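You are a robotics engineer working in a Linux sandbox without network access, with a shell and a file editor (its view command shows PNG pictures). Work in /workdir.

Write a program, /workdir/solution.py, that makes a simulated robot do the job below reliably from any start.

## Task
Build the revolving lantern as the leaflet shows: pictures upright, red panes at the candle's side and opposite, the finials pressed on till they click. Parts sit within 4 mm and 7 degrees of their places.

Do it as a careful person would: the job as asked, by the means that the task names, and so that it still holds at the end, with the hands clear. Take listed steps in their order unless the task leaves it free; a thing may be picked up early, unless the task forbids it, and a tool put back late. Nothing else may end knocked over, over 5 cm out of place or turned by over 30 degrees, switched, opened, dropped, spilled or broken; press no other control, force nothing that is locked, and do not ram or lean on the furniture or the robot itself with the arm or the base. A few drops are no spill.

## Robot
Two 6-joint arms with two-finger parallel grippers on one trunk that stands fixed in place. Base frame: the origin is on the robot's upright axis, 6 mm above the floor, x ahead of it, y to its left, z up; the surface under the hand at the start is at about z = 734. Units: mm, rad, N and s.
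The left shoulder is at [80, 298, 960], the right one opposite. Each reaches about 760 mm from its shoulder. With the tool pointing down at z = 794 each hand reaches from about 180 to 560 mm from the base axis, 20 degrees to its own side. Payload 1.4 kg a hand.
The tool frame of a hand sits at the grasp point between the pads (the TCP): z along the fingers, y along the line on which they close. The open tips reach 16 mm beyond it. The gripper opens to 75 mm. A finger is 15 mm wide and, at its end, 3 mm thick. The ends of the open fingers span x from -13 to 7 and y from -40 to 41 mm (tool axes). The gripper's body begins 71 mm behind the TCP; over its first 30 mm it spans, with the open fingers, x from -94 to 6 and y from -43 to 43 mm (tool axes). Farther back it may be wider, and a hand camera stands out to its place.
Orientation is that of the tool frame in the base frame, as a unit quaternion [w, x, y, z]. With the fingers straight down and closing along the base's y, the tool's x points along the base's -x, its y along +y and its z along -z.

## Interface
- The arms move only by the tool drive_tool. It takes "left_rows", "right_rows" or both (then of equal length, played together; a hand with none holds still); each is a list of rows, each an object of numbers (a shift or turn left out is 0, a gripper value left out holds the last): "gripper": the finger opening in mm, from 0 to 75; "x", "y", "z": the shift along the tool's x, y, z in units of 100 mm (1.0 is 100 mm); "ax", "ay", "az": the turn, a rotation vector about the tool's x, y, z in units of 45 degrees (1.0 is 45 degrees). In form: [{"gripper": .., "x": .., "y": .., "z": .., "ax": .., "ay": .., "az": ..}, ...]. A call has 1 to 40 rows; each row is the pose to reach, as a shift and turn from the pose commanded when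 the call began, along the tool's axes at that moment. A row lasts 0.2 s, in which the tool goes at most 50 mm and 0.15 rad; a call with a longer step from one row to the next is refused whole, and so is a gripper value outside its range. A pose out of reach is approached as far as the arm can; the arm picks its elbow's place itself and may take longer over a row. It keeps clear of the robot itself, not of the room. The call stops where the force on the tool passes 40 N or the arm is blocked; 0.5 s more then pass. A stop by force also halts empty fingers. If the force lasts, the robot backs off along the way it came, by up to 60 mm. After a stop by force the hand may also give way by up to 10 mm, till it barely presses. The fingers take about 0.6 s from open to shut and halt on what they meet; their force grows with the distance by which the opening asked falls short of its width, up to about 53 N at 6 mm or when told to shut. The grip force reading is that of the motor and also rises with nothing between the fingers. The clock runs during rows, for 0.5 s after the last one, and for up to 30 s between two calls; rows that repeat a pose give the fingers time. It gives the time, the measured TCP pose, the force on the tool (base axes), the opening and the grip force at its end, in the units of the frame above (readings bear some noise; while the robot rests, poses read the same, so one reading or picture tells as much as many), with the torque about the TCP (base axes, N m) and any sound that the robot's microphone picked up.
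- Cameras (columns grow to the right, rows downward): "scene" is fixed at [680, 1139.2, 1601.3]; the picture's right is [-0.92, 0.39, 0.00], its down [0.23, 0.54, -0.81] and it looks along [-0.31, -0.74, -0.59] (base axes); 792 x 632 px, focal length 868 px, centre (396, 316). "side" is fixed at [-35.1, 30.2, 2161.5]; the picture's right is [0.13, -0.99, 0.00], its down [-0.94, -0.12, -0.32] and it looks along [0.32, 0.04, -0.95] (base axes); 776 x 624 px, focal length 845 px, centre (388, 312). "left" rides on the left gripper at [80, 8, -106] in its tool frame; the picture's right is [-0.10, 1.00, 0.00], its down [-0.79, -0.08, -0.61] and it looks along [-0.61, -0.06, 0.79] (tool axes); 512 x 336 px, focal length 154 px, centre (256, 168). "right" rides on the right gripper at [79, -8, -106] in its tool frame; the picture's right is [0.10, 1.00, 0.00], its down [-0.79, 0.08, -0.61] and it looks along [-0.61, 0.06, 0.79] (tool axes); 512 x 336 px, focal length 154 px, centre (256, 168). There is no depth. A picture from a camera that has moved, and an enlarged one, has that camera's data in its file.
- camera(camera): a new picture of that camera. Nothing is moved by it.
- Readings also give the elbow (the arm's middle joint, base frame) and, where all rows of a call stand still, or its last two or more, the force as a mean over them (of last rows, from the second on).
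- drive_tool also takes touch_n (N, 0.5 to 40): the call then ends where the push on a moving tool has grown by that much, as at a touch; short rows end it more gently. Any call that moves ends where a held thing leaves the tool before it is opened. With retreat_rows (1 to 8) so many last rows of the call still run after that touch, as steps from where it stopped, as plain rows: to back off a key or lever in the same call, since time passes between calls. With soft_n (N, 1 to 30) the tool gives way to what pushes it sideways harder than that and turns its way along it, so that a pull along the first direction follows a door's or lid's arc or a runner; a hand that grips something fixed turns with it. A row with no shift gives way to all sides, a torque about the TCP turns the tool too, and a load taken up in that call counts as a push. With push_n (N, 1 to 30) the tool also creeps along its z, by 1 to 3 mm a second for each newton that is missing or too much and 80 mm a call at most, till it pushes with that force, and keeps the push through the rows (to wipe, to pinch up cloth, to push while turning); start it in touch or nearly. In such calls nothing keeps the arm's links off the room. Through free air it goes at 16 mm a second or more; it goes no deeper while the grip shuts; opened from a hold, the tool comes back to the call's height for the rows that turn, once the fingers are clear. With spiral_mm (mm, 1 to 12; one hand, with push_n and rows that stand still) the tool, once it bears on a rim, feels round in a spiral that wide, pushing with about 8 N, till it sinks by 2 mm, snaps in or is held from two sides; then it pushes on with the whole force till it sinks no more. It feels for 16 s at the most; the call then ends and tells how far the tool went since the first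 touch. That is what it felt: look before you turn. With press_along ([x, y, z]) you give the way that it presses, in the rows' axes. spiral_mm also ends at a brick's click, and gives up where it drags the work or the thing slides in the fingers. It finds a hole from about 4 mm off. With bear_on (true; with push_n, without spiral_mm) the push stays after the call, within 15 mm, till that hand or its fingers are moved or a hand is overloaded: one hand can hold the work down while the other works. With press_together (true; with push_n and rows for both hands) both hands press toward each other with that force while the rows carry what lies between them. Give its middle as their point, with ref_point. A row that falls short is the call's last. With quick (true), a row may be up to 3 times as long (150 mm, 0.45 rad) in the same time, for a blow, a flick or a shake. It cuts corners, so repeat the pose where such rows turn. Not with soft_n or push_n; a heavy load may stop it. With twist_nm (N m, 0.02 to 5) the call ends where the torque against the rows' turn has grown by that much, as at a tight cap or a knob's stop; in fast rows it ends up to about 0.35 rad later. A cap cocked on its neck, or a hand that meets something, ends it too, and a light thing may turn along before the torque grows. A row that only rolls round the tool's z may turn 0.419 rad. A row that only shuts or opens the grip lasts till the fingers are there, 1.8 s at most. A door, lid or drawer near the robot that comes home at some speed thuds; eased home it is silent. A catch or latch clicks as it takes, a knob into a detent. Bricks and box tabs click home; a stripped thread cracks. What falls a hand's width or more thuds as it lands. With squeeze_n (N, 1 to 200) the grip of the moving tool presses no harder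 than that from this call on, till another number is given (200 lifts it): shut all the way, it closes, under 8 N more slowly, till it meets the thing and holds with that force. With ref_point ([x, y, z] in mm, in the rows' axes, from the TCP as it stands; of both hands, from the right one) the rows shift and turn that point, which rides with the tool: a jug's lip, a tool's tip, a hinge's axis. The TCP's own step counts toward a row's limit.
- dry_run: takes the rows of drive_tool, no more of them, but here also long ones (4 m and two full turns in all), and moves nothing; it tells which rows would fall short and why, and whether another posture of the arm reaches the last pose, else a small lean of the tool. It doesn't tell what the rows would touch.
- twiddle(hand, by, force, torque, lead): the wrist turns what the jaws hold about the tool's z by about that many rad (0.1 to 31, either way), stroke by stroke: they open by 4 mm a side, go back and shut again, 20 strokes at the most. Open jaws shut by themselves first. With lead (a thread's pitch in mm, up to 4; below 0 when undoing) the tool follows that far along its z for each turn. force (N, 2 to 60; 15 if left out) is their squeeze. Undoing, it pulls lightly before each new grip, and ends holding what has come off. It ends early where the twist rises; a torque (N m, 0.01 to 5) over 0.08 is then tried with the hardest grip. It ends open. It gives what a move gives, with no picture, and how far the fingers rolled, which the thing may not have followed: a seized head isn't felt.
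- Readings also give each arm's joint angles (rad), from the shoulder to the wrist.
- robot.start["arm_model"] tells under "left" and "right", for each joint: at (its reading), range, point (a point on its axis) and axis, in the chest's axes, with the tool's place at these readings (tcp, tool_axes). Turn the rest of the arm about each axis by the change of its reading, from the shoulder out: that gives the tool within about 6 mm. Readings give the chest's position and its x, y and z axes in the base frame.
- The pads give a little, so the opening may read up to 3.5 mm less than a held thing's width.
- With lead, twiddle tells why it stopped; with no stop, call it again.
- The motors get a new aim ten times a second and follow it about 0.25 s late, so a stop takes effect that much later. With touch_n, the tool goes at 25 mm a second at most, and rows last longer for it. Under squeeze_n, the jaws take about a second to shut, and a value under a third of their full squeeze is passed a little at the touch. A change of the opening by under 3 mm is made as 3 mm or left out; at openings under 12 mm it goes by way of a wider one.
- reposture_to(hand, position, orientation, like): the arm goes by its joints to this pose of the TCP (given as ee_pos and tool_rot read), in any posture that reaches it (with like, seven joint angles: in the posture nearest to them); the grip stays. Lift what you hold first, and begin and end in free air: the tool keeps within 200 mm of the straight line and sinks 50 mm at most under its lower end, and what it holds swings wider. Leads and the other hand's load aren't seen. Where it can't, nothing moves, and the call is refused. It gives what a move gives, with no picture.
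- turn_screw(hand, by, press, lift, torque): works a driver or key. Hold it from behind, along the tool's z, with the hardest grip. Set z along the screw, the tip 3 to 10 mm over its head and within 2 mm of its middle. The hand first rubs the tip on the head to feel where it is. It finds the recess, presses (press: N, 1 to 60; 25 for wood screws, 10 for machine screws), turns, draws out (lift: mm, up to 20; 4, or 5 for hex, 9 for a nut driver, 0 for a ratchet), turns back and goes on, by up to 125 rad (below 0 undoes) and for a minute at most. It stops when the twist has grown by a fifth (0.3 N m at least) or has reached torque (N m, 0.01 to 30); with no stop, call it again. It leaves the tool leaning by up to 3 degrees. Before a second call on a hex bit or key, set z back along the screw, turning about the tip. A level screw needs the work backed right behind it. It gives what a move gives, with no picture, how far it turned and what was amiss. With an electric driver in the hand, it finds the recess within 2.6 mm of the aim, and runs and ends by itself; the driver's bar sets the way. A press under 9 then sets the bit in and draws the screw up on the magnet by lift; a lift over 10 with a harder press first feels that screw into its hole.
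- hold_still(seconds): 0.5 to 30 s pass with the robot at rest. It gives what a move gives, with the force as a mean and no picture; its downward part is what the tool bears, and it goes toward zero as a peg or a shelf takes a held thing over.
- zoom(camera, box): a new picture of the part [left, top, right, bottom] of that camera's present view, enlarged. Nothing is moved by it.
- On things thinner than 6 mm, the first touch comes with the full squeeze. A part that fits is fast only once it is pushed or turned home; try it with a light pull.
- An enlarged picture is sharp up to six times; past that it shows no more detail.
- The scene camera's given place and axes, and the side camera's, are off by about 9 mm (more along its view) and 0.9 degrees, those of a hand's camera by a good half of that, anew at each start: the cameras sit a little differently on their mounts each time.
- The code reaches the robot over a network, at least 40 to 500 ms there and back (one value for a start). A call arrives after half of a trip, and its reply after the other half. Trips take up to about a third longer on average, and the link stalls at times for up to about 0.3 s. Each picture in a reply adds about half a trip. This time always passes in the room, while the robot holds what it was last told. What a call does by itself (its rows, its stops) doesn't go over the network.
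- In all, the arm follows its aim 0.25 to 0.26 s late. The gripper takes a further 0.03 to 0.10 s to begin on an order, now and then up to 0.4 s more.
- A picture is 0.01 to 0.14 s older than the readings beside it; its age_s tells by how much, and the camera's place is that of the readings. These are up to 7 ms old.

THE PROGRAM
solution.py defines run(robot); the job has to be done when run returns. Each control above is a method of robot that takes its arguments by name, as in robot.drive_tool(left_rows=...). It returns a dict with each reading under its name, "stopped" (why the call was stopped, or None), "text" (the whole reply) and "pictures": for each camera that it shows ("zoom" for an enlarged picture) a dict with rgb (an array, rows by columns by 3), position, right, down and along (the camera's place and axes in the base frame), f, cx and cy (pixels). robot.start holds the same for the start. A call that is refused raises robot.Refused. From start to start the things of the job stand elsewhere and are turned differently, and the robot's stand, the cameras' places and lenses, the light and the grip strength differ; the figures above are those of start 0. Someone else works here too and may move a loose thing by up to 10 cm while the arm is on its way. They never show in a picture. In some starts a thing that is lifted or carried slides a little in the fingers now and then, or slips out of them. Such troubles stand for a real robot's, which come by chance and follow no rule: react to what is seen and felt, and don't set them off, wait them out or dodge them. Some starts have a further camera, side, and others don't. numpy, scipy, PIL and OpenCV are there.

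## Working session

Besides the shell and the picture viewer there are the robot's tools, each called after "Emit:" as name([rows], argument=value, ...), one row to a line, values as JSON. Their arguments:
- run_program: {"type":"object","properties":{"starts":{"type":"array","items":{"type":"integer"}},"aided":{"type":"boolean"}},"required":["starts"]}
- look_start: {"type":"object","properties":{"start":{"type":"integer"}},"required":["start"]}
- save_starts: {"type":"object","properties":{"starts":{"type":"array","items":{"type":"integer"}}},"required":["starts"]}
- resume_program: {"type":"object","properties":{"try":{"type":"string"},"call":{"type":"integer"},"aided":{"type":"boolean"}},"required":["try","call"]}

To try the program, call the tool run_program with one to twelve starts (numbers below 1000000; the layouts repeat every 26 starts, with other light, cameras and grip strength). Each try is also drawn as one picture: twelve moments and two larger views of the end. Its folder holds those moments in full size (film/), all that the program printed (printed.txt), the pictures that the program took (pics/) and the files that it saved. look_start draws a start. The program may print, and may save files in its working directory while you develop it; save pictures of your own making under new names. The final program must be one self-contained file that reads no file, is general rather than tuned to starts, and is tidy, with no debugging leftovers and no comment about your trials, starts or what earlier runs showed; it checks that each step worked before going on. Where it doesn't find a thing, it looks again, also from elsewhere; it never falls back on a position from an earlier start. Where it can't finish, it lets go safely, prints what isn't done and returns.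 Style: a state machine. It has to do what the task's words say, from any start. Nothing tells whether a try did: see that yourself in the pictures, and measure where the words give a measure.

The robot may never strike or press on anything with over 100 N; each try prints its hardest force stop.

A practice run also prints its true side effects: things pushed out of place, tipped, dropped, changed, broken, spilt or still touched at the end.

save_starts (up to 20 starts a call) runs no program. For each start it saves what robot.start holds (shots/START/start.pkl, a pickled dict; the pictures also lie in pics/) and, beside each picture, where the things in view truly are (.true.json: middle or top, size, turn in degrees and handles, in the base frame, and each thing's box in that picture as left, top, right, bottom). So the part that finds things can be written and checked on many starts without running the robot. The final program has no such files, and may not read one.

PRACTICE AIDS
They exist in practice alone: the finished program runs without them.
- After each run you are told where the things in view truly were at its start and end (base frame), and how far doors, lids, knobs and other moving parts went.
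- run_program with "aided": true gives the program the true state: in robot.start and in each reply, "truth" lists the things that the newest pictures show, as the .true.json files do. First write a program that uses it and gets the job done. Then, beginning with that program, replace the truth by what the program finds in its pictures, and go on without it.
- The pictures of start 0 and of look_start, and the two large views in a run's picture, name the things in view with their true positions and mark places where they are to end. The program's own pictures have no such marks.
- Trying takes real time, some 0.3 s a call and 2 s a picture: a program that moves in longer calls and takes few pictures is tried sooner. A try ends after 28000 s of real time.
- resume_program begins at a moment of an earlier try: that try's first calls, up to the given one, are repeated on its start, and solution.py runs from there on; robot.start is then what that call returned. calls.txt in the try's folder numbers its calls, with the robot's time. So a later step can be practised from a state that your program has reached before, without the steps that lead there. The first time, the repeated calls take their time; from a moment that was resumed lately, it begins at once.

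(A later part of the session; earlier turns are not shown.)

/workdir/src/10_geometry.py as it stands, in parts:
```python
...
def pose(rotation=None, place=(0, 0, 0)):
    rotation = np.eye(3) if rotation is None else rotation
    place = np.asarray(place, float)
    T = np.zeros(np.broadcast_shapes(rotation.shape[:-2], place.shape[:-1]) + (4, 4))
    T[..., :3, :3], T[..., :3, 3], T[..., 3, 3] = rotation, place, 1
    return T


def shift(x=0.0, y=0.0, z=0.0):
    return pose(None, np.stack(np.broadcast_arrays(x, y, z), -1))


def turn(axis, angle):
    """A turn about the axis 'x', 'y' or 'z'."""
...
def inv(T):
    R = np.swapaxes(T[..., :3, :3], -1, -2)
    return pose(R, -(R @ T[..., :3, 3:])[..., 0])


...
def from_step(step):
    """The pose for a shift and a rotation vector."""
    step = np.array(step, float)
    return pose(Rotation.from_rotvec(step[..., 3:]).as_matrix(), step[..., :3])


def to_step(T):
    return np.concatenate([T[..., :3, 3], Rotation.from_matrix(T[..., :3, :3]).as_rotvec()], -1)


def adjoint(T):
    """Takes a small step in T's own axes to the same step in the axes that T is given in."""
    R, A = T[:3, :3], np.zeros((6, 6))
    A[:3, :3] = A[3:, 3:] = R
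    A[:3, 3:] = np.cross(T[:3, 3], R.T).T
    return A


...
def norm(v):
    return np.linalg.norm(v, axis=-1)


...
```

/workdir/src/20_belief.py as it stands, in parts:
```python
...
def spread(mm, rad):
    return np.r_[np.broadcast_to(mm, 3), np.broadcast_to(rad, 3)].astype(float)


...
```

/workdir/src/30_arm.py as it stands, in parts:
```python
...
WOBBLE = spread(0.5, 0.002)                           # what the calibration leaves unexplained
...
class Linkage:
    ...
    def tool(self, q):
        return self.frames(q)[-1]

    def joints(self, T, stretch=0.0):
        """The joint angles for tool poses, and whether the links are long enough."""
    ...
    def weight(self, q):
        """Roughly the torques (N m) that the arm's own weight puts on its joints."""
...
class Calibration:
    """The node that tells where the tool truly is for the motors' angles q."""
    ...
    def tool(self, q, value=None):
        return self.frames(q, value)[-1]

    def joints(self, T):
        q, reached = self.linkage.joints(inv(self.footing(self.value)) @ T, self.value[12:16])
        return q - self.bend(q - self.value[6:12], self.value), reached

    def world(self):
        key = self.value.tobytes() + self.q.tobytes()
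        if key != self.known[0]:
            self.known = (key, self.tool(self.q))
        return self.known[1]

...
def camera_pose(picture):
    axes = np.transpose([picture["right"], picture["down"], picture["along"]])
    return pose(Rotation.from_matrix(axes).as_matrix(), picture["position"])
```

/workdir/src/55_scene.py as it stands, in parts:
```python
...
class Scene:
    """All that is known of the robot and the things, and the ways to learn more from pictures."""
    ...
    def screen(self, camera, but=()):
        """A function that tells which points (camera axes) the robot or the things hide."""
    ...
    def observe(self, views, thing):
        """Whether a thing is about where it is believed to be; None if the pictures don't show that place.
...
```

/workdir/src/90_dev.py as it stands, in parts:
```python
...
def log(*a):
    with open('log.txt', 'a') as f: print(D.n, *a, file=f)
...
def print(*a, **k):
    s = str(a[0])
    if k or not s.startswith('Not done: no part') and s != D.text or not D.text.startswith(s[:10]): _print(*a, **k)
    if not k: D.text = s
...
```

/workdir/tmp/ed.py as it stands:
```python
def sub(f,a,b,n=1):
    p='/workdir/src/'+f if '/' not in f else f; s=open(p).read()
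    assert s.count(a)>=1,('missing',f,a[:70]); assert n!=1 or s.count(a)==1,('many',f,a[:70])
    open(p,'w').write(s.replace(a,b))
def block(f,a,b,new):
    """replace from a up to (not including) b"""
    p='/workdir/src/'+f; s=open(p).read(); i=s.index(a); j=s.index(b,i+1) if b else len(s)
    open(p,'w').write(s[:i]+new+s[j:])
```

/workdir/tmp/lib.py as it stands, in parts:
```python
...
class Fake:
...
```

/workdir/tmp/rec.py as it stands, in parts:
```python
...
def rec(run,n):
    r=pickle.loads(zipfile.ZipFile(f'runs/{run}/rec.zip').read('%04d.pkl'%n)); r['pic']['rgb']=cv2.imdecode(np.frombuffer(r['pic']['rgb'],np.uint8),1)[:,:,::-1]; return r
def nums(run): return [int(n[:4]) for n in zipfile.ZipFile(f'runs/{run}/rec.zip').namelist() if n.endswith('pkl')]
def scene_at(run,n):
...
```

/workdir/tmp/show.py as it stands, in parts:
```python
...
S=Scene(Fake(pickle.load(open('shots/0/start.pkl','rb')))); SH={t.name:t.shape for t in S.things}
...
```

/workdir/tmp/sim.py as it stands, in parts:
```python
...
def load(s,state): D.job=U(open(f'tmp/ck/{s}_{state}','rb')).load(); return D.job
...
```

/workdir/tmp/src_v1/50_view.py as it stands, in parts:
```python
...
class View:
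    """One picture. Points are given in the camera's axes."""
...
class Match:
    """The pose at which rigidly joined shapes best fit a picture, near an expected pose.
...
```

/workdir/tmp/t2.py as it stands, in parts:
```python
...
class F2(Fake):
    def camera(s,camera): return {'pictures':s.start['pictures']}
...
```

```bash
cd /workdir
grep -n "TROUBLE\|TEXT" runs/018_start1/log.txt | cut -c1-200 | head -30; n=$(grep -n "does not click" runs/018_start1/log.txt | head -1 | cut -d: -f1); sed -n "$((n-50)),$((n+45))p" runs/018_start1/log.txt | cut -c1-190
```

```text
590:536 TEXT stopped in row 7 (left hand): the held thing left the tool; the commanded pose is now the measured one []
591:537 TROUBLE stopped in row 7 (left hand): the held thing left the tool; the commanded pose is now the measured one
720:649 TEXT None ['heard: snap']
776:698 TROUBLE the finial on peg 1 does not click
804:720 TROUBLE the finial on peg 1 does not click
833:744 TROUBLE the base is not where it was
855:775 TROUBLE not found: base
877:806 TROUBLE not found: base
899:837 TROUBLE not found: base
921:868 TROUBLE not found: base
943:899 TROUBLE not found: base
965:930 TROUBLE not found: base
654   seen 
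654 == FIT_FINIAL t=1309 cpu=156
656 GRASP finial left [572.2 281.2 757.8] lean 40 cost 4.0
657   glide l 2 [567. 280. 810.] off 3 open 38.2
658   identify left fini:76/0/1.5* [569.7 281.5 757.8]
659   stroke  [-1.6 0.4 25.0|3 6 -1] F [-0.2  0.   0.2] open 38.2
660   stroke  [0.2 0.6 3.1|2 1 3] F [ 0.2 -0.6  0.6] open 38.2
661   stroke  [-0.2 0.4 -0.2|1 -1 3] F [-0.4  0.3  1.2] open 38.2
662   grip 0  F [ 0.2 -0.1  0.8] open 17.2
663   line   F [-0.2  0.3  0. ] open 17.2
664   look 664 l fini:77/1/0.4
664 == CARRY t=1332 cpu=158
665   glide r 1 [ 257.  -27. 1002.] off 7 open 74.6
668   glide l 2 [413. -52. 958.] off 18 open 17.2
668 INSERT finial peg 1 [408.4 -58.1 905. ] lean -46 q [-0.49  0.96  0.59  1.65  0.83 -1.41]
670   look 669 r fram:90/3/1.1 !post:41/8/5.2* pane:100/1/0.2 fini:96/1/2.2
670   look 670 l fram:78/0/0.2 whee:74/7/7.8 post:82/2/0.9 !pane:17/0/1.1* fini:81/2/0.4
670   seen [-0.4 0.5 32.2|12 19 1]
671   stroke  [0.2 -0.4 15.7|3 3 1] F [0.6 0.5 0.5] open 17.2
673   look 672 r fram:91/0/0.2 !post:28/7/3.8* pane:100/0/0.1 fini:85/5/1.1
673   look 673 l fram:85/4/0.7 whee:84/1/0.5 !post:43/0/0.0* fini:73/1/0.2
673   seen [0.4 -0.9 17.3|-4 5 0]
674   stroke  [-0.9 -0.5 6.2|-3 7 -1] F [-0.3 -0.2  1. ] open 17.2
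676   look 675 r fram:90/0/0.2 whee:52/2/0.5 spin:81/0/0.0 pane:100/0/0.1 fini:80/2/0.6
676   look 676 l fram:93/5/0.7 whee:82/10/0.8 !post:21/0/0.1* fini:71/1/0.2
676   seen [-1.0 -0.1 6.5|-9 3 -2]
677   line  [-0.2 0.1 -0.8|-8 -2 -2] F [0.3 0.6 0.9] open 17.2
679   grip 32 [-0.2 0.1 -0.6|-8 -2 -2] F [0.1 0.1 0.1] open 32.0
680   line  [-0.0 0.0 2.0|0 0 0] F [-3.3  0.4 -0.9] open 32.0
682   look 681 r fram:89/0/0.2 whee:94/1/1.7* pane:100/0/0.1 fini:92/9/2.8
682   look 682 l fram:72/2/0.6 whee:100/1/1.8* fini:59/3/1.4
682   seen [0.0 0.6 -1.1|-1 -0 0]
682 == PRESS_FINIAL t=1364 cpu=162
682 GRASP finial right [408.6 -57.6 916.6] lean 16 cost 0.3
683   glide l 1 [ 127.  562. 1056.] off 2 open 32.0
684   glide r 1 [402. -56. 968.] off 17 open 38.5
685   look 685 r fini:87/4/1.8
686   stroke  [-1.7 -0.2 26.8|-0 5 -0] F [1.5 0.6 0.8] open 38.5
687   stroke  [-1.2 -0.5 3.9|-0 -0 -0] F [-0.3  0.7  0.5] open 38.5
688   stroke  [0.6 0.7 0.5|-1 -1 1] F [-0.2 -0.7  0.5] open 38.5
689   grip 0  F [0.3 0.  0.7] open 17.2
690   press 14  F [-0.9 -0.4 10.3] open 17.2
691   press 22  F [-0.6 -1.1 19.2] open 17.2
692   press 29  F [ 0.5 -2.5 24.8] open 17.2
693   press 35  F [ 0.2 -1.8 30.3] open 17.2
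695   grip 32  F [ 0.7 -0.7  4.5] open 32.0
696   line   F [-0.6 -0.4 -1.1] open 32.0
698   look 697 l 
698   look 698 r fram:93/4/0.7 whee:100/10/1.8 fini:82/1/3.3*
698   seen 
698 TROUBLE the finial on peg 1 does not click
698 == RECOVER t=1404 cpu=163
698 == SEARCH t=1404 cpu=163
698 == INSPECT t=1404 cpu=163
699   glide l 1 [319. 105. 984.] off 10 open 74.9
700   look 700 l base:97/3/1.2 whee:87/1/0.3 post:53/3/1.7* post:65/0/1.5* post:92/1/0.2 post:52/0/1.4* pane:97/2/2.2 pane:100/0/0.8* !pane:5/0/0.1* fram:95/1/1.8* fini:73/5/1.9 fini:52/1/0.
701   glide r 2 [ 410. -212.  924.] off 12 open 74.6
702   look 702 r base:93/1/0.5 pane:96/1/0.3 pane:97/3/5.4*
703   glide l 1 [ 287.   11. 1006.] off 7 open 74.9
704   look 704 l base:85/0/0.3 pane:74/1/0.3
704 == PRESS_FINIAL t=1422 cpu=167
704 GRASP finial right [407.2 -57.  916.6] lean 16 cost 0.5
705   glide l 1 [ 128.  562. 1057.] off 4 open 74.9
706   glide r 2 [404. -58. 969.] off 8 open 38.7
707   look 707 r fini:90/2/1.1
708   stroke  [-1.4 1.3 27.7|-5 7 -0] F [ 0.5  0.  -0.1] open 38.7
709   stroke  [-1.3 1.5 2.0|-1 -4 3] F [ 1.1  0.2 -0.3] open 38.7
710   stroke  [-0.2 0.1 0.8|0 3 3] F [1.4 1.9 1.2] open 38.7
711   grip 0  F [0.9 0.4 1.1] open 17.2
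712   press 14  F [ 0.5  0.1 11.4] open 17.2
713   press 22  F [ 0.7 -1.3 20.1] open 17.2
714   press 29  F [ 1.1 -1.2 25. ] open 17.2
715   press 35  F [ 1.4 -0.4 29.3] open 17.2
717   grip 32  F [-0.6 -1.1  4.4] open 32.0
718   line   F [-0.1 -0.4 -1.6] open 32.0
720   look 719 l 
720   look 720 r fram:88/8/2.0 whee:100/0/0.3 fini:88/10/3.0
720   seen 
720 TROUBLE the finial on peg 1 does not click
720 == RECOVER t=1460 cpu=168
720 == SEARCH t=1460 cpu=168
720 == INSPECT t=1460 cpu=168
721   glide l 1 [ 232.   70. 1029.] off 4 open 74.9
722   look 722 l base:91/1/0.7 whee:89/1/0.4 !post:44/2/3.1* post:82/6/1.2* post:87/3/0.3 post:92/9/1.2 pane:71/2/0.4 pane:86/4/2.4 fram:89/6/0.7 fini:80/1/0.6 fini:80/1/0.5
723   glide r 2 [ 445. -209.  924.] off 9 open 74.9
724   look 724 r base:84/1/0.6 post:55/6/9.3*
725   glide l 1 [ 369.   89. 1035.] off 5 open 74.9
726   look 726 l post:72/2/1.9
726 == PRESS_FINIAL t=1478 cpu=171
726 GRASP finial left [407.  -58.5 917.2] lean 24 cost 0.7
727   glide r 1 [ 132. -573. 1062.] off 9 open 74.9
728   glide l 1 [405. -54. 967.] off 13 open 38.0
729   look 729 l fini:73/3/1.3
730   stroke  [-0.6 0.4 26.5|2 9 1] F [ 1.2 -1.7  1.1] open 38.0
731   stroke  [-0.4 -1.4 0.3|-1 3 1] F [ 0.2 -0.7 -0.2] open 38.0
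732   stroke  [0.3 -1.3 1.9|1 -1 -3] F [-0.1 -1.3  2.2] open 38.0
```

```bash
cd /workdir && cat tmp/moved.py tmp/show.py tmp/rec.py; python3 tmp/moved.py 018_start1 post | tail -14; sed -n 575,612p runs/018_start1/log.txt | cut -c1-200
```

```text
"""moved.py run [name]: changes of true positions between pictures"""
import sys; sys.path+=['tmp']
from rec import *
run=sys.argv[1]; seen=[]; z=zipfile.ZipFile(f'runs/{run}/rec.zip')
for n in nums(run):
    r=pickle.loads(z.read('%04d.pkl'%n))
    for t in r['truth'] or []:
        if sys.argv[2] in t['name'] and not any(norm(np.subtract(t['centre'],c))<2.5 for c in seen):
            seen.append(t['centre']); print(n,[int(x) for x in t['centre']],t['yaw'],t['tilt'],end=' | ')
"""show.py run cols n n n : overlay of recorded matches (blue expected, green found; red = rejected)"""
import sys; sys.path+=['tmp']
from rec import *
import warnings; warnings.filterwarnings('ignore')
S=Scene(Fake(pickle.load(open('shots/0/start.pkl','rb')))); SH={t.name:t.shape for t in S.things}
def draw(r,plain=False):
    v=View(r['pic'],None); im=np.ascontiguousarray((255*(v.rgb[:,:,::-1]/255)**.7).astype(np.uint8))
    best={}
    for e in r['m']:
        if e['i'] not in best or e['ok'] or not best[e['i']]['ok'] and e['sup']>best[e['i']]['sup']: best[e['i']]=e
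    for e in [] if plain else best.values():
        if e['name'] not in SH: continue
        m=Match.__new__(Match); m.view=v; m.bodies=[(SH[e['name']],pose())]; m.screen=lambda p:np.zeros(len(p),bool)
        for T,c in ((e['exp'],(255,80,0)),(e['pose'],(0,255,0) if e['ok'] else (0,0,255))):
            for p in v.pixels(apply(T,m.outline(T)[0]))[::2]: cv2.circle(im,tuple(np.round(p*16).astype(int).tolist()),10,c,-1,cv2.LINE_AA,4)
    im=cv2.resize(im,(round(im.shape[1]*336/im.shape[0]),336),interpolation=cv2.INTER_AREA)
    cv2.putText(im,'%d %s'%(r['n'],r['cam']),(3,14),0,.5,(0,255,255)); return im
if __name__=='__main__':
    a=sys.argv[1:]; mont([draw(rec(a[0],abs(int(n))),n[0]=='-') for n in a[2:]],int(a[1]),'tmp/a.png')
import zipfile,pickle,sys
sys.path+=['tmp']
from lib import *
def rec(run,n):
    r=pickle.loads(zipfile.ZipFile(f'runs/{run}/rec.zip').read('%04d.pkl'%n)); r['pic']['rgb']=cv2.imdecode(np.frombuffer(r['pic']['rgb'],np.uint8),1)[:,:,::-1]; return r
def nums(run): return [int(n[:4]) for n in zipfile.ZipFile(f'runs/{run}/rec.zip').namelist() if n.endswith('pkl')]
def scene_at(run,n):
    s=int(run.split('start')[1]); r=rec(run,n); st=pickle.load(open(f'shots/{s if s<40 else 0}/start.pkl','rb'))
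    S=Scene(Fake(st))
    if len(S.belief.nodes)!=len(r['snap']['v']): st['pictures'].pop('side'); S=Scene(Fake(st))
    N=S.belief.nodes
    for node,(v,p,l) in zip(N,r['snap']['v']):
        node.value=v
        if p is not None: node.parent=N[p]
        if l is not None: node.lost=l
    for a,(q,o,pl) in zip(S.arms,r['snap']['a']):
        a.calibration.q,a.opening,a.calibration.side_of_play=q,o,pl; a.held=next((t for t in S.known() if t.parent is a.hand),None)
    return S
5 [615, 119, 834] -80.0 0 | 5 [625, 65, 834] -80.0 0 | 5 [635, 11, 834] -80.0 0 | 5 [645, -43, 834] -80.0 0 | 251 [615, 119, 877] -80.0 0 | 256 [406, -57, 864] -179.0 0 | 259 [404, -59, 851] 180.0 0 | 262 [405, -59, 839] -180.0 0 | 265 [406, -59, 832] -180.0 0 | 281 [625, 63, 877] -80.0 1 | 286 [295, -59, 866] -179.0 0 | 289 [291, -59, 849] -180.0 0 | 292 [294, -58, 839] -180.0 0 | 295 [294, -58, 832] -179.0 0 | 311 [645, -44, 874] -79.0 1 | 316 [407, 52, 865] -89.0 1 | 319 [406, 53, 850] -90.0 0 | 322 [406, 53, 840] -90.0 0 | 325 [407, 53, 832] -90.0 0 | 343 [632, 12, 877] -80.0 0 | 348 [294, 55, 867] 180.0 1 | 351 [292, 53, 850] 179.0 0 | 354 [295, 49, 846] 179.0 1 | 357 [293, 53, 840] 180.0 0 | 360 [294, 53, 832] 180.0 0 | 565 [455, -185, 754] -157.0 90 | 521   stroke  [-0.8 0.1 -0.1|-1 6 0] F [-0.1  0.1  0. ] open 35.1
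522   grip 0  F [-0.1 -0.1  1. ] open 17.9
523   line   F [-1.4 -2.   0.1] open 17.9
524   line   F [ 2.5  1.3 -0.5] open 17.9
526   grip 33  F [-0.   0.2  0.2] open 33.0
527   line   F [ 1.9  1.1 -1. ] open 33.0
528   look 528 l rack:82/5/1.5
528 == FIT_FRAME t=1040 cpu=123
529 GRASP top frame left [291.1 411.1 753.6] lean 10 cost 0.2
530   glide l 2 [313. 355. 813.] off 6 open 52.0
531   look 531 l fram:97/2/1.8
532   stroke  [-1.4 -1.5 27.3|3 6 -3] F [ 0.3 -0.1  0.5] open 52.0
533   stroke  [-2.0 0.7 2.8|-1 10 4] F [0.3 0.2 1.2] open 52.0
534   stroke  [-0.0 1.1 0.2|0 -2 0] F [0.5 0.1 1.1] open 52.0
535   grip 0  F [ 0.2 -0.   1.1] open 29.1
536 TEXT stopped in row 7 (left hand): the held thing left the tool; the commanded pose is now the measured one []
537 TROUBLE stopped in row 7 (left hand): the held thing left the tool; the commanded pose is now the measured one
537 == RECOVER t=1061 cpu=124
538   grip 0  F [0.1 0.2 0.1] open 0.0
538 == SEARCH t=1062 cpu=124
539   glide r 1 [ 378. -135. 1060.] off 12 open 74.9
540   SEEK False ['!fram:38/6/4.1'] [348.2  -2.7 898.1]
541   glide l 1 [ 127.  562. 1055.] off 3 open 0.0
542   glide r 1 [ 132. -573. 1062.] off 10 open 74.9
544   identify side fram:92/4/0.7* [291.8 409.2 753.6]
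544 == INSPECT t=1074 cpu=126
545   glide l 1 [365. 142. 925.] off 9 open 74.9
546   look 546 l base:81/1/0.3 whee:88/0/0.1 post:59/0/0.5* post:91/0/0.1 post:94/1/0.2 post:69/1/0.2* pane:75/1/3.1* pane:88/0/0.0 pane:79/0/0.1
547   glide r 1 [ 372.  -70. 1008.] off 8 open 74.9
548   look 548 r base:99/1/0.7 pane:86/1/0.3
549   glide l 1 [ 345.   82. 1150.] off 9 open 74.9
550   look 550 l base:86/1/1.1 pane:86/1/0.3
550 == FIT_PANE t=1093 cpu=128
553 GRASP pane right [408.6  -4.8 829.2] lean 39 cost 1.6
554   glide r 1 [405.  15. 935.] off 10 open 23.4
555   look 555 r pane:98/2/0.1
556   stroke  [-2.3 1.1 37.4|-7 6 0] F [ 0.3 -0.2  1.4] open 23.4
557   stroke  [-0.3 1.3 1.8|-3 -6 4] F [0.2 0.5 0.4] open 23.4
```

```bash
cd /workdir && cat > tmp/tr.sh <<'E'
#!/bin/bash
# tr.sh run pattern before after [nth]
f=runs/$1/log.txt; n=$(grep -n "$2" $f | sed -n "${5:-1}p" | cut -d: -f1); sed -n "$((n>$3?n-$3:1)),$((n+$4))p" $f | sed 's/ \+/ /g; s/ open .*//; s/look [0-9]* //' | cut -c1-170
E
chmod +x tmp/tr.sh; cat tmp/ins.sh; tmp/tr.sh 018_start2 "INSERT post socket 3" 0 22;  tmp/tr.sh 018_start2 "does not go into" 9 12; python3 tmp/moved.py 018_start2 post
```

```text
#!/bin/bash
# compact view of insertions: ins.sh log [from-call]
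awk -v a=${2:-0} '$1<a{next} /INSERT/{on=1; printf "\n%s %s %s %s L%s:", $1,$3,$4,$5,gensub(/.*lean (-?[0-9]+).*/,"\\1",1); next} /==|GRASP/{on=0} /TROUBLE|TEXT/{printf " <<%s>>", substr($0,1,150)} on&&/stroke|seen|line|press|rub/{match($0,/\[[^|]*\|/); printf " %s(%s)", substr($2,1,2), substr($0,RSTART+1,RLENGTH-2)}' $1; echo
265 INSERT post socket 3 [302.7 74.9 754.6] lean 40 q [ 0.87 0.37 1.55 0.67 -0.44 -0.61]
267 l base:85/1/10.3* whee:87/9/9.0* cand:91/8/8.8* spin:48/6/6.9* !post:44/5/1.4 post:70/17/6.1
267 r base:99/0/1.4* whee:79/1/0.5* !spin:41/10/6.3 post:93/0/0.1 post:89/6/1.9
267 seen [-3.4 -5.4 36.4|-2 -1 5]
268 stroke [-1.4 1.0 19.0|3 2 6] F [0. 0.9 0.8]
270 l base:91/1/7.3* whee:84/4/6.0* cand:89/0/1.3 spin:71/3/4.4* !post:39/7/1.1 post:82/2/1.1
270 r base:99/0/0.1* whee:82/1/2.3* spin:56/9/3.6 post:88/0/0.1 post:89/1/0.3
270 seen [-1.1 1.8 18.7|3 3 11]
271 stroke [3.6 0.5 15.5|1 -10 -7] F [-0.6 -1.2 6.2]
273 l base:56/1/0.4 whee:88/3/5.0* cand:94/0/0.6 spin:77/1/1.5* !post:15/0/0.2 post:90/2/0.7
273 r base:100/1/0.4 whee:78/1/2.0* post:92/1/0.1 post:91/0/0.2
273 seen [4.4 0.3 15.5|-1 -9 -5]
274 stroke [2.2 0.4 15.5|-1 -3 -5] F [ 0.1 -1.1 6.8]
276 l base:63/0/0.2 whee:88/0/0.4* cand:87/0/0.4 spin:72/0/0.6 post:88/2/3.8* post:91/9/0.9
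276 r base:93/10/0.9 whee:75/2/4.8* post:96/1/2.1* post:90/0/0.1
276 seen [2.4 -0.8 15.2|-3 -2 -5]
277 stroke [2.3 0.2 14.7|-0 -7 -1] F [-0.2 -1.8 4.3]
279 l base:64/0/0.1 whee:88/0/1.1* cand:90/0/0.3 spin:78/0/0.1 post:92/0/0.6 post:92/1/0.9
279 r base:96/1/0.3 whee:75/3/5.0* post:93/1/0.1 post:89/0/0.1
279 seen [3.2 0.9 15.1|2 -9 -1]
280 stroke [-2.3 -0.6 14.1|0 12 4] F [ 0. -1.7 6.2]
282 l base:64/0/0.1 whee:88/0/0.7* cand:92/0/0.2* spin:74/0/0.2 post:92/1/0.3 post:94/1/0.4
282 r base:96/5/0.7 whee:75/2/4.3* cand:79/2/3.9* post:92/3/0.5 post:93/0/0.1
303 seen [-2.4 0.8 15.1|0 2 3]
304 stroke [3.7 1.1 15.4|2 -5 -2] F [-0.1 0.3 4.2]
306 l base:63/0/0.1 whee:93/0/0.8* cand:88/0/0.0 spin:72/0/0.1 post:86/0/0.1 post:91/0/0.4
306 r base:98/0/0.2 whee:82/1/3.4* post:88/0/0.1 post:92/0/0.2
306 seen [3.9 1.0 15.1|1 -2 -2]
307 stroke [0.9 1.3 14.9|1 -5 1] F [-0.3 -1.2 3.4]
309 l base:63/0/0.1 whee:62/2/0.4 cand:89/0/0.0 spin:77/0/0.1 post:92/0/0.0 post:90/0/0.1
309 r base:100/1/0.4 whee:76/4/0.4 post:90/1/0.2 post:93/0/0.1
309 seen [1.5 0.8 15.1|0 -5 0]
309 TROUBLE the post does not go into socket 3
309 == RECOVER t=523 cpu=82
310 grip 0 [1.3 1.0 15.4|0 -5 0] F [ 0.1 -0.3 2. ]
311 == SEARCH t=527 cpu=82
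311 == INSPECT t=527 cpu=82
312 glide l 1 [431. 156. 943.] off 7
313 l base:86/2/1.0 cand:100/1/3.0* spin:72/2/2.8* whee:80/2/0.3 post:86/2/3.9*
314 glide l 1 [400. 163. 963.] off 6
315 l base:87/3/1.3 spin:73/0/1.3* whee:81/1/0.3
316 glide l 1 [409. 216. 912.] off 5
317 l base:91/10/2.2 spin:73/1/2.9* whee:74/2/0.3
317 == CARRY t=534 cpu=83
318 glide l 1 [452. 203. 923.] off 5
5 [551, -5, 836] -76.0 0 | 5 [564, -58, 836] -76.0 0 | 5 [578, -112, 836] -76.0 0 | 5 [591, -165, 836] -76.0 0 | 230 [592, -165, 879] -76.0 0 | 235 [415, 76, 865] -89.0 0 | 238 [414, 76, 852] -90.0 0 | 241 [415, 77, 842] -90.0 0 | 244 [415, 77, 834] -90.0 0 | 260 [578, -112, 879] -76.0 0 | 266 [304, 76, 869] 0.0 0 | 269 [301, 81, 851] 0.0 0 | 272 [305, 84, 848] -1.0 1 | 281 [303, 78, 847] -1.0 1 | 290 [303, 81, 848] -1.0 1 | 313 [302, 79, 867] -1.0 1 | 325 [302, 77, 852] -1.0 0 | 328 [303, 77, 841] -1.0 0 | 331 [303, 77, 834] 0.0 0 | 
```

```bash
cd /workdir && tmp/tr.sh 018_start2 "INSERT post socket 3" 24 0; python3 tmp/show.py 018_start2 2 266 267 278 279
```

```text
242 r base:91/0/0.1 whee:71/1/0.2 post:93/1/0.3
242 seen [0.6 0.0 8.8|2 1 4]
243 line [0.7 -0.1 0.9|2 -2 3] F [-0.6 -1. 0.5]
245 l base:91/0/0.1 whee:77/1/0.1 spin:88/0/0.1 post:97/0/0.3
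245 r base:98/0/0.1 whee:73/1/0.2 post:93/1/0.4
245 seen [0.7 0.0 1.3|2 -2 4]
247 grip 32 [0.6 0.1 1.4|2 -1 5] F [-0.5 -0.6 -0.1]
248 line [-0.0 0.0 0.0|-0 -0 -0] F [-0.2 -0.6 -1. ]
250 l base:91/0/0.1 whee:80/0/0.1 spin:84/0/0.0 post:96/1/0.5
250 r base:98/1/0.4 whee:81/1/0.1 spin:54/0/0.0 post:92/1/0.3
250 seen [0.5 0.0 -0.1|1 1 2]
250 == FIT_POST t=429 cpu=65
252 GRASP post right [ 577.9 -111.9 837.2] lean 40 cost 0.6
253 glide r 3 [ 577. -111. 918.] off 6
254 r rack:100/4/1.2 post:96/1/0.3
255 stroke [-1.4 -0.0 25.6|-1 5 3] F [-0.5 -0.7 -0.1]
256 stroke [-0.9 -0.0 2.0|1 5 0] F [ 0.6 -0.9 0.8]
257 stroke [-0.2 -0.2 0.7|0 -3 -0] F [-0.4 -0.1 1.4]
258 grip 0 F [-1.4 -0.6 0.7]
259 line F [-1.2 0. -2.3]
260 r post:98/1/2.6
260 == CARRY t=448 cpu=66
261 glide l 1 [463. 180. 865.] off 5
265 glide r 3 [304. 73. 902.] off 3
265 INSERT post socket 3 [302.7 74.9 754.6] lean 40 q [ 0.87 0.37 1.55 0.67 -0.44 -0.61]
```

View /workdir/tmp/a.png

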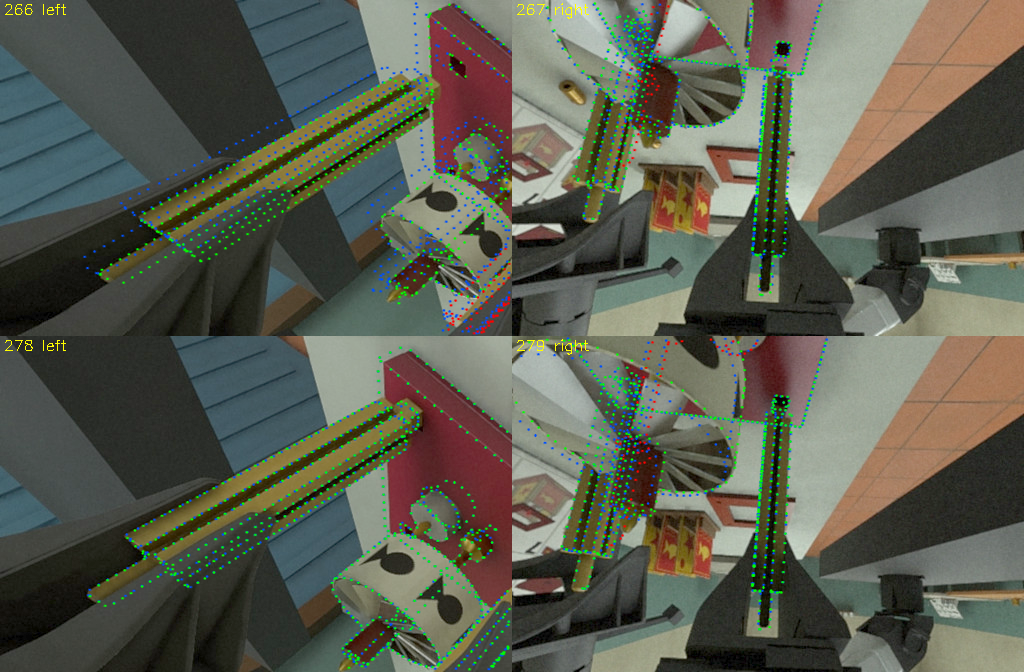

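```bash
cd /workdir && cat > tmp/k1.py <<'E'
# re-match the base loosely in the first hand picture after each glide; store for batch calibration
import sys; sys.path+=['tmp']
from rec import *
import warnings; warnings.filterwarnings('ignore')
for run in sys.argv[1:]:
    out=[]; last={}; z=zipfile.ZipFile(f'runs/{run}/rec.zip'); S=None
    for n in nums(run):
        r=pickle.loads(z.read('%04d.pkl'%n))
        if r['cam'] not in('left','right') or not any(e['name']=='base' and e['ok'] for e in r['m']): continue
        k=r['cam']=='right'; q=r['snap']['a'][k][0]
        if k in last and norm(last[k]-q)<.25: continue
        last[k]=q; S=scene_at(run,n,S); r=rec(run,n); arm=S.arms[k]; v=View(r['pic'],arm.camera); arm.camera.white=r['white']
        e=[e for e in r['m'] if e['name']=='base' and e['ok']]; e=max(e,key=lambda e:e['sup'])
        m=Match(v,[(S.base.shape,pose())],S.screen(arm.camera,[S.base]),e['pose'],np.diag(spread(2,.015)**2))
        tb=[t for t in r['truth'] or [] if 'base' in t['name']]
        out.append(dict(n=n,k=k,q=q,play=r['snap']['a'][k][2],T=m.pose,info=m.information,sup=m.support,true=tb and tb[0],W=S.base.world(),held=arm.held and arm.held.name,cal=arm.calibration.value,cam=arm.camera.value,tries=sum(e['name']=='base' for e in r['m']),onT=S.base.parent is S.table))
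    pickle.dump(out,open(f'tmp/k_{run}.pkl','wb')); print(run,len(out))
E
python3 - <<'E'
import sys; sys.path+=['tmp']
from ed import *
s=open('tmp/rec.py').read()
s=s.replace("def scene_at(run,n):","def scene_at(run,n,S=None):").replace("    S=Scene(Fake(st))\n","    S=S or Scene(Fake(st))\n")
open('tmp/rec.py','w').write(s)
E
export OMP_NUM_THREADS=1; (python3 tmp/k1.py 018_start1 018_start2 018_start3 018_start20 & python3 tmp/k1.py 018_start7 018_start9 018_start13; wait)
cat > tmp/k2.py <<'E'
import sys; sys.path+=['tmp']
from rec import *
from scipy.optimize import least_squares
from scipy.linalg import sqrtm
for run in sys.argv[1:]:
    D=[d for d in pickle.load(open(f'tmp/k_{run}.pkl','rb')) if d['sup']>.75 and d['onT']]; S=Scene(Fake(pickle.load(open(f"shots/{run.split('start')[1]}/start.pkl",'rb'))))
    segs=[]
    for d in D:
        c=d['true'] and np.r_[d['true']['centre'],d['true']['yaw']]
        if not segs or d['true'] and np.abs(c-segs[-1][0]).max()>1.5: segs.append((c,d['W']))
        d['s']=len(segs)-1
        A=adjoint(inv(S.arms[d['k']].told_mount@d['T'])); C=np.linalg.inv(d['info']+np.diag(1/spread(30,.2)**2))+A@np.diag(WOBBLE**2)@A.T; d['L']=np.linalg.cholesky(np.linalg.inv(C)).T
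    sig=np.r_[np.tile(np.r_[Calibration.SIGMA,spread([3.5,3.5,7],.006)],2),10,np.tile([10,10,.1],len(segs))]
    def res(x):
        p=x*sig; out=[]
        for d in D:
            a=S.arms[d['k']]; v=p[24*d['k']:][:24]; a.calibration.side_of_play=d['play']; b=p[49+3*d['s']:]
            W=segs[d['s']][1].copy(); W[2,3]=segs[0][1][2,3]; W=shift(b[0],b[1],p[48])@W@turn('z',b[2])
            out.append(d['L']@to_step(inv(d['T'])@inv(a.calibration.tool(d['q'],v[:18])@a.told_mount@from_step(v[18:]))@W))
        return np.r_[np.ravel(out),x]
    r=least_squares(res,np.zeros(len(sig)),loss='soft_l1',f_scale=2,max_nfev=15); e=(r.fun[:6*len(D)].reshape(-1,6)**2).sum(1)
    print(run,len(D),'chi2 quantiles',np.quantile(e,[.25,.5,.75,.9,1]).round(1)); 
    for k in (0,1):
        print('  batch',r.x[24*k:][:24].round(1)); d=[d for d in D if d['k']==k][-1]; print('  ekf  ',(np.r_[d['cal'],to_step(inv(S.arms[k].told_mount)@d['cam'])]/sig[:24]).round(1))
    for d,c in zip(D,e):
        if c>14 or d['tries']>1: print('   ',d['n'],'LR'[d['k']],round(c),d['tries'],round(d['sup'],2),d['q'],d['held'])
E
python3 tmp/k2.py 018_start2 018_start3
```

```text
018_start1 54
018_start2 35
018_start3 37
018_start20 47
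018_start7 73
018_start9 61
018_start13 51
018_start2 34 chi2 quantiles [  1.1   1.7   2.7   5.8 126.5]
  batch [ 0.4  1.9 -0.2  1.  -1.2  0.9 -0.   0.2 -0.4  2.6  0.6 -0.6 -0.7 -0.1  0.1 -0.2 -0.8  1.5 -0.1  1.1  0.2 -1.8  0.2  0.2]
  ekf   [ 0.8  1.8  0.3  0.8 -1.4  1.  -0.1  1.7 -1.7  2.7  0.6 -0.5 -1.1 -0.9 -0.6  0.4 -2.   2.3 -0.2  1.2  0.4 -1.7  0.3  0.6]
  batch [-0.5 -1.9  0.  -0.6 -1.  -0.1  0.3  0.   0.6 -1.   0.3  1.3 -0.4 -0.3  0.2 -0.3 -0.5  0.1 -0.8 -0.1 -1.1 -0.6 -0.1  0.1]
  ekf   [-0.5 -1.7 -0.2 -0.5 -1.7 -0.1  0.3 -0.2  1.3 -1.1  0.2  1.4 -0.  -0.1  0.1  0.  -0.6  0.6 -0.7 -0.1 -1.  -0.4 -0.4 -0.4]
    266 L 127 3 0.9 [-0.18  0.87  0.85  1.52  0.48  0.79] None
    267 R 1 3 0.99 [ 0.88  0.37  1.55  0.67 -0.44 -0.61] post
018_start3 35 chi2 quantiles [ 0.6  1.   2.2  3.9 15.7]
  batch [-0.2  0.8 -0.   0.4 -1.  -0.3 -0.2 -0.2  0.2  1.2  0.1  0.9 -0.2  0.3 -0.  -0.4 -0.6  1.  -1.5 -1.7  1.3 -1.  -1.2 -0.2]
  ekf   [-1.1  1.5  0.6 -0.  -1.2  0.  -0.2  0.2 -0.2  1.2  0.1  0.9 -0.8  0.1 -0.  -0.5 -1.   1.6 -1.5 -1.7  1.4 -1.  -1.2 -0. ]
  batch [ 0.2 -0.8  0.  -0.5 -1.3 -0.   0.1 -0.3  0.4  0.  -0.1  0.4  0.  -0.4  0.1  0.4 -0.7  0.2 -0.2 -0.1 -1.2 -0.6 -0.1 -0. ]
  ekf   [-0.1 -0.3 -0.1 -0.3 -1.6  0.2  0.1  0.2  0.3  0.  -0.1  0.3  0.6 -0.1 -0.4  0.2 -0.8  0.7 -0.1 -0.2 -1.1 -0.7 -0.3  0.4]
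    20 L 1 2 0.99 [-0.32 -0.13  2.    0.75 -0.54 -0.18] None
    244 L 16 1 0.9 [-0.83  0.2   1.76  0.52 -0.03 -0.06] vane wheel
    375 L 1 2 0.86 [-0.53 -0.11  1.72  1.13 -0.12 -0.12] None
```

```bash
cd /workdir && python3 - <<'E'
s=open('tmp/k2.py').read()
s=s[:s.index("    for k in (0,1):")]+'''    print('  zeros',r.x[9:12]*.04,r.x[33:36]*.04)
    for i,(d,c) in enumerate(zip(D,e)):
        if c>12:
            q0=d['q']; D0=D; D=[d]; o=[]
            for j in range(6):
                def f(t): d['q']=q0+t[0]*np.eye(6)[j]; return res(r.x)[:6]
                u=least_squares(f,[0.]); o.append('%.0f:%.0f'%(1000*u.x[0],2*u.cost))
            D=D0; d['q']=q0; print('   ',d['n'],'LR'[d['k']],round(c),d['tries'],round(d['sup'],2),d['q'],d['held'],*o,S.arms[d['k']].linkage.weight(q0)[3:])
print(S.arms[0].linkage.low,S.arms[0].linkage.high)
'''
open('tmp/k2.py','w').write(s)
E
export OMP_NUM_THREADS=1; (python3 tmp/k2.py 018_start2 018_start1 018_start20 > tmp/o1.txt & python3 tmp/k2.py 018_start7 018_start9 018_start13 > tmp/o2.txt; wait); cat tmp/o1.txt tmp/o2.txt
```

```text
018_start2 34 chi2 quantiles [  1.1   1.7   2.7   5.8 126.5]
  zeros [ 0.1   0.02 -0.02] [-0.04  0.01  0.05]
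    266 L 127 3 0.9 [-0.18  0.87  0.85  1.52  0.48  0.79] None -23:50 5:123 17:50 17:28 3:124 4:125 [-0.06 -0.24  0.05]
018_start1 51 chi2 quantiles [  0.8   1.8   4.2   8.8 153.7]
  zeros [ 0.05 -0.01  0.  ] [ 0.03 -0.02  0.06]
    448 L 154 3 0.77 [-0.9   0.31  0.91  1.57  0.25  0.63] pane 9:139 5:152 -3:152 -6:147 -10:128 40:89 [ 0.67 -0.09 -0.  ]
    597 L 32 3 1.0 [-0.96  0.38  1.2   1.35  0.14  0.6 ] top frame 2:31 5:28 3:27 4:27 1:32 -12:14 [ 0.43 -0.02 -0.  ]
018_start20 46 chi2 quantiles [0.5 1.  1.9 4.1 9.4]
  zeros [ 0.05  0.02 -0.01] [ 0.03  0.02 -0.01]
[-3.02 -1.54  0.15 -1.3  -1.54 -2.06] [2.58 2.06 2.81 1.78 1.54 2.06]
018_start7 66 chi2 quantiles [ 0.5  1.   2.1  4.1 12.4]
  zeros [ 0.03  0.02 -0.05] [-0.03  0.04 -0.01]
    774 L 12 1 0.98 [-0.46  0.39  1.11  1.36  0.37 -0.63] None -0:12 1:12 1:12 1:12 -1:12 1:12 [ 0.54 -0.31  0.06]
018_start9 59 chi2 quantiles [ 0.6  1.1  1.9  5.2 10.6]
  zeros [ 0.05  0.04 -0.03] [-0.05 -0.01  0.03]
018_start13 50 chi2 quantiles [   0.6    1.1    2.7    5.3 2372.5]
  zeros [-0.   -0.02 -0.04] [0.03 0.01 0.03]
    602 L 2372 3 0.89 [-0.22  0.57  1.53  1.09  1.04 -1.43] finial 40:1664 110:1244 52:1637 63:1942 -114:316 2:2372 [ 0.11 -0.67  0.01]
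    606 R 20 2 0.77 [ 0.64 -0.41  1.97  0.89 -0.29 -0.21] None 5:13 -3:18 -2:17 -3:17 -4:14 -1:20 [ 1.12  0.13 -0.01]
    700 L 13 1 0.99 [-0.92 -0.28  1.64  1.01  0.08 -0.62] None 4:9 -1:13 -1:13 -1:13 -4:7 2:13 [ 1.25 -0.1   0.06]
[-3.02 -1.54  0.15 -1.3  -1.54 -2.06] [2.58 2.06 2.81 1.78 1.54 2.06]
```

```bash
cd /workdir && cat > tmp/k3.py <<'E'
import sys; sys.path+=['tmp']
from rec import *
for run,ns in (('018_start2',(249,266,269,278,308,313)),('018_start1',(448,451)),('018_start13',(602,))):
  for n in ns:
    r=rec(run,n); S=scene_at(run,n); a=S.arms[r['cam']=='right']
    T=camera_pose(r['pic'])@inv(a.told_mount)
    print(run,n,r['cam'],1000*(a.linkage.joints(T)[0]-a.q),a.q,{k:v for k,v in r['pic'].items() if k in('f','cx','cy','age_s')})
E
python3 tmp/k3.py; sed -n 259,268p runs/018_start2/calls.txt | cut -c1-200; tmp/tr.sh 018_start1 "^448 " 3 6; tmp/tr.sh 018_start13 "^602 " 4 5; python3 tmp/show.py 018_start13 2 601 602; cp tmp/a.png tmp/b.png; python3 tmp/show.py 018_start1 2 447 448; python3 -c "
import cv2,numpy as np; cv2.imwrite('tmp/a.png',np.vstack([cv2.imread('tmp/a.png'),cv2.imread('tmp/b.png')]))"
```

```text
018_start2 249 left [ 0.   -0.28  0.44 -0.54 -0.03 -0.26] [-0.04  0.38  1.59  0.95  0.63  0.28] {'f': 450.8, 'cx': 388.9, 'cy': 286.3, 'age_s': 0.047}
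018_start2 266 left [ 0.03 -1.19  2.1  -2.03  0.09 -0.77] [-0.18  0.87  0.85  1.52  0.48  0.79] {'f': 398.8, 'cx': 654.0, 'cy': 286.9, 'age_s': 0.025}
018_start2 269 left [ 0.02 -1.16  1.98 -1.78  0.   -0.57] [-0.18  0.87  0.85  1.52  0.48  0.79] {'f': 427.0, 'cx': 642.1, 'cy': 316.1, 'age_s': 0.043}
018_start2 278 left [ 0.   -0.95  1.6  -1.4  -0.02 -0.3 ] [-0.18  0.87  0.85  1.52  0.48  0.79] {'f': 428.5, 'cx': 625.3, 'cy': 319.3, 'age_s': 0.026}
018_start2 308 left [ 0.   -0.44  0.74 -0.64 -0.01 -0.13] [-0.18  0.87  0.85  1.52  0.48  0.79] {'f': 421.5, 'cx': 622.0, 'cy': 316.9, 'age_s': 0.034}
018_start2 313 left [ 0.06 -0.83  1.51 -1.55  0.15 -0.65] [-0.19  0.6   1.01  1.46  0.46 -0.02] {'f': 333.3, 'cx': 332.7, 'cy': 362.9, 'age_s': 0.021}
018_start1 448 left [-0.07 -0.45  0.74 -0.66 -0.09  0.1 ] [-0.9   0.31  0.91  1.57  0.25  0.63] {'f': 238.7, 'cx': 270.7, 'cy': 259.9, 'age_s': 0.018}
018_start1 451 left [-0.08 -0.62  0.98 -0.96 -0.19 -0.43] [-0.91  0.27  1.05  1.45  0.25  0.63] {'f': 235.7, 'cx': 270.5, 'cy': 256.6, 'age_s': 0.025}
018_start13 602 left [-0.29 -2.09  2.04 -2.95 -1.51 -3.94] [-0.22  0.57  1.53  1.09  1.04 -1.43] {'f': 647.5, 'cx': 293.8, 'cy': 182.7, 'age_s': 0.088}
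259 448.1 s drive_tool
260 448.3 s zoom
261 451.0 s drive_tool
262 451.2 s zoom
263 451.7 s zoom
264 452.1 s zoom
265 459.0 s drive_tool
266 459.2 s zoom
267 459.6 s zoom
268 463.8 s drive_tool
444 glide r 1 [ 156. -56. 1100.] off 3
446 glide l 2 [ 292. -4. 1052.] off 11
446 INSERT pane side 3 [292.5 -2.1 769.5] lean 20 q [-0.9 0.31 0.91 1.57 0.25 0.63]
448 r whee:77/0/0.9 post:68/1/2.5* post:78/12/7.2* post:97/7/4.2* post:60/5/5.7* pane:88/1/1.1* pane:52/1/2.0* pane:90/1/2.5
448 l base:73/2/0.3* whee:83/2/0.7 post:48/3/2.4* post:52/3/2.1* post:75/1/1.6* pane:46/6/1.7* pane:61/5/3.0* pane:86/1/0.4
448 seen [-2.7 0.5 171.8|-1 23 7]
449 stroke [-0.7 0.3 152.8|2 3 2] F [ 1.3 -1.6 1. ]
451 r whee:86/2/1.5 post:73/1/3.0* post:87/3/5.3* post:97/1/0.8 pane:98/1/2.9* pane:81/1/0.3* pane:89/1/0.4
451 l base:69/0/1.7* whee:72/3/0.9 post:48/0/0.8* post:92/3/4.7* post:77/2/0.7 pane:62/3/1.4* pane:68/3/5.4* pane:86/0/0.1
451 seen [2.0 0.2 153.2|18 -22 -13]
599 r fram:61/2/0.8* post:67/5/4.4* pane:64/0/0.6* fini:82/4/1.0
599 l base:93/3/17.9* !fram:92/37/17.5* whee:91/29/16.0* !post:43/1/1.2* !pane:19/29/14.1* fini:84/2/0.4
599 seen [1.0 -0.4 16.0|85 21 -20]
600 stroke [-1.1 -2.8 9.9|-6 -4 -9] F [-0.3 1. 2. ]
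602 r fram:72/5/6.4* !post:23/3/4.3* fini:86/2/0.7
602 l base:91/3/16.2* fram:61/8/8.6* whee:52/2/3.4* !post:35/11/7.8* !post:0/0/0.0* !pane:25/36/18.2* fini:86/0/0.1
602 seen [-11.8 9.1 10.5|-1 -1 -4]
602 TROUBLE peg 2 has shifted
602 == RECOVER t=896 cpu=138
603 grip 0 [-12.0 9.0 10.2|-1 -1 -4] F [-0.3 -0. 1.6]
```

View /workdir/tmp/a.png

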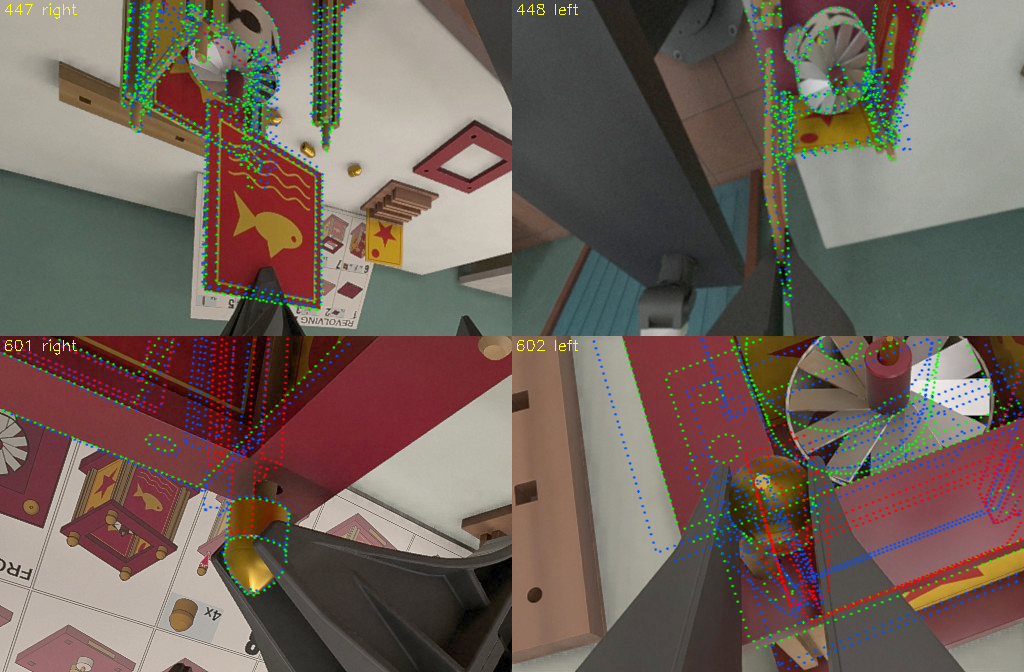

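```bash
cd /workdir
tmp/tr.sh 018_start3 "sticks in socket 1" 33 0 | cut -c1-130; python3 tmp/moved.py 018_start3 post | cut -c1-1500 | tr '|' '\n' | tail -22 | tr '\n' '|'
```

```text
318 line F [ 0.4 0. -1.8]
319 r post:90/0/2.1
319 == CARRY t=486 cpu=80
320 glide l 1 [436. 145. 895.] off 6
323 glide r 2 [404. -57. 892.] off 4
323 INSERT post socket 1 [403.6 -56.8 742.7] lean 27 q [0.67 0.41 1.45 0.89 0.29 0.61]
325 l base:91/2/1.1 whee:64/1/0.5 post:93/2/0.4 post:72/1/4.8
325 r base:100/1/0.7 whee:77/1/0.2 post:96/0/0.1 post:88/0/0.4
325 seen [3.7 -2.4 35.0|-29 -36 -11]
326 stroke [-0.4 3.3 22.3|3 2 7] F [-0.8 -0.3 3.4]
328 l base:87/0/0.1 whee:68/1/0.3 post:94/1/0.2 post:72/0/0.2
328 r base:87/7/1.0 whee:76/5/0.5 post:91/5/0.3 post:88/0/0.1
328 seen [-0.8 1.9 22.1|4 4 5]
329 stroke [0.1 -0.4 8.1|2 -0 -3] F [0.5 0.2 3.8]
331 l whee:68/1/0.3 post:95/1/0.1 post:76/0/0.1
331 r base:92/1/0.3 whee:83/1/0.2 post:94/0/0.1 post:88/0/0.1
331 seen [0.2 -0.6 8.2|3 -0 -4]
332 line [0.6 -2.4 7.9|-4 -2 -5] F [-0.5 -0.9 6.5]
334 l whee:84/1/3.4* post:96/1/0.2 post:74/0/0.3
334 r base:87/11/0.9 whee:83/0/1.6* post:90/23/0.8 post:89/0/0.1
334 seen [0.2 -0.6 8.0|-3 0 -2]
335 press 8 [-1.2 0.0 7.6|-1 4 -2] F [ 1.5 -0.7 5.2]
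337 l whee:80/0/0.1 post:94/0/0.1 post:74/0/0.7
337 r base:98/7/0.7 whee:77/2/0.3 post:95/0/0.0 post:88/0/0.1
337 seen [0.2 -0.5 8.0|-3 0 -1]
338 press 16 [-2.4 0.1 6.4|-4 9 -0] F [-0.7 -0.4 12.2]
340 l whee:88/0/0.4* post:94/0/0.0 post:73/5/2.8
340 r base:71/4/0.5 whee:81/1/3.2* !post:11/0/0.1 post:90/1/0.2
340 seen [0.1 -0.6 6.3|-7 2 -2]
341 press 26 [-5.1 -0.4 3.0|-7 18 -5] F [-0.6 -0.5 22.6]
343 l whee:84/17/12.7* post:49/7/7.8* post:74/16/4.8
343 r base:85/2/12.4* whee:64/4/5.2* post:92/7/7.7* post:82/2/0.4
343 seen [8.6 -7.4 2.8|-13 6 -16]
343 TROUBLE the post sticks in socket 1
 487 [515, -125, 824] -94.0 0 | 487 [512, -180, 840] -94.0 0 | 493 [513, -180, 845] -95.0 0 | 496 [512, -180, 831] -94.0 0 | 499 [511, -180, 824] -94.0 0 | 520 [510, -180, 838] -94.0 1 | 529 [509, -182, 824] -94.0 0 | 535 [513, -127, 824] -94.0 0 | 540 [507, -182, 840] -94.0 0 | 547 [509, -181, 844] -94.0 1 | 550 [507, -179, 838] -94.0 0 | 570 [502, -183, 846] -94.0 1 | 577 [507, -187, 848] -94.0 1 | 580 [506, -183, 832] -94.0 0 | 586 [506, -184, 824] -93.0 0 | 592 [510, -128, 824] -94.0 0 | 624 [505, -185, 843] -93.0 1 | 634 [504, -186, 831] -94.0 0 | 646 [503, -184, 824] -93.0 1 | 652 [506, -184, 838] -93.0 1 | 661 [508, -131, 824] -95.0 0 | |
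```

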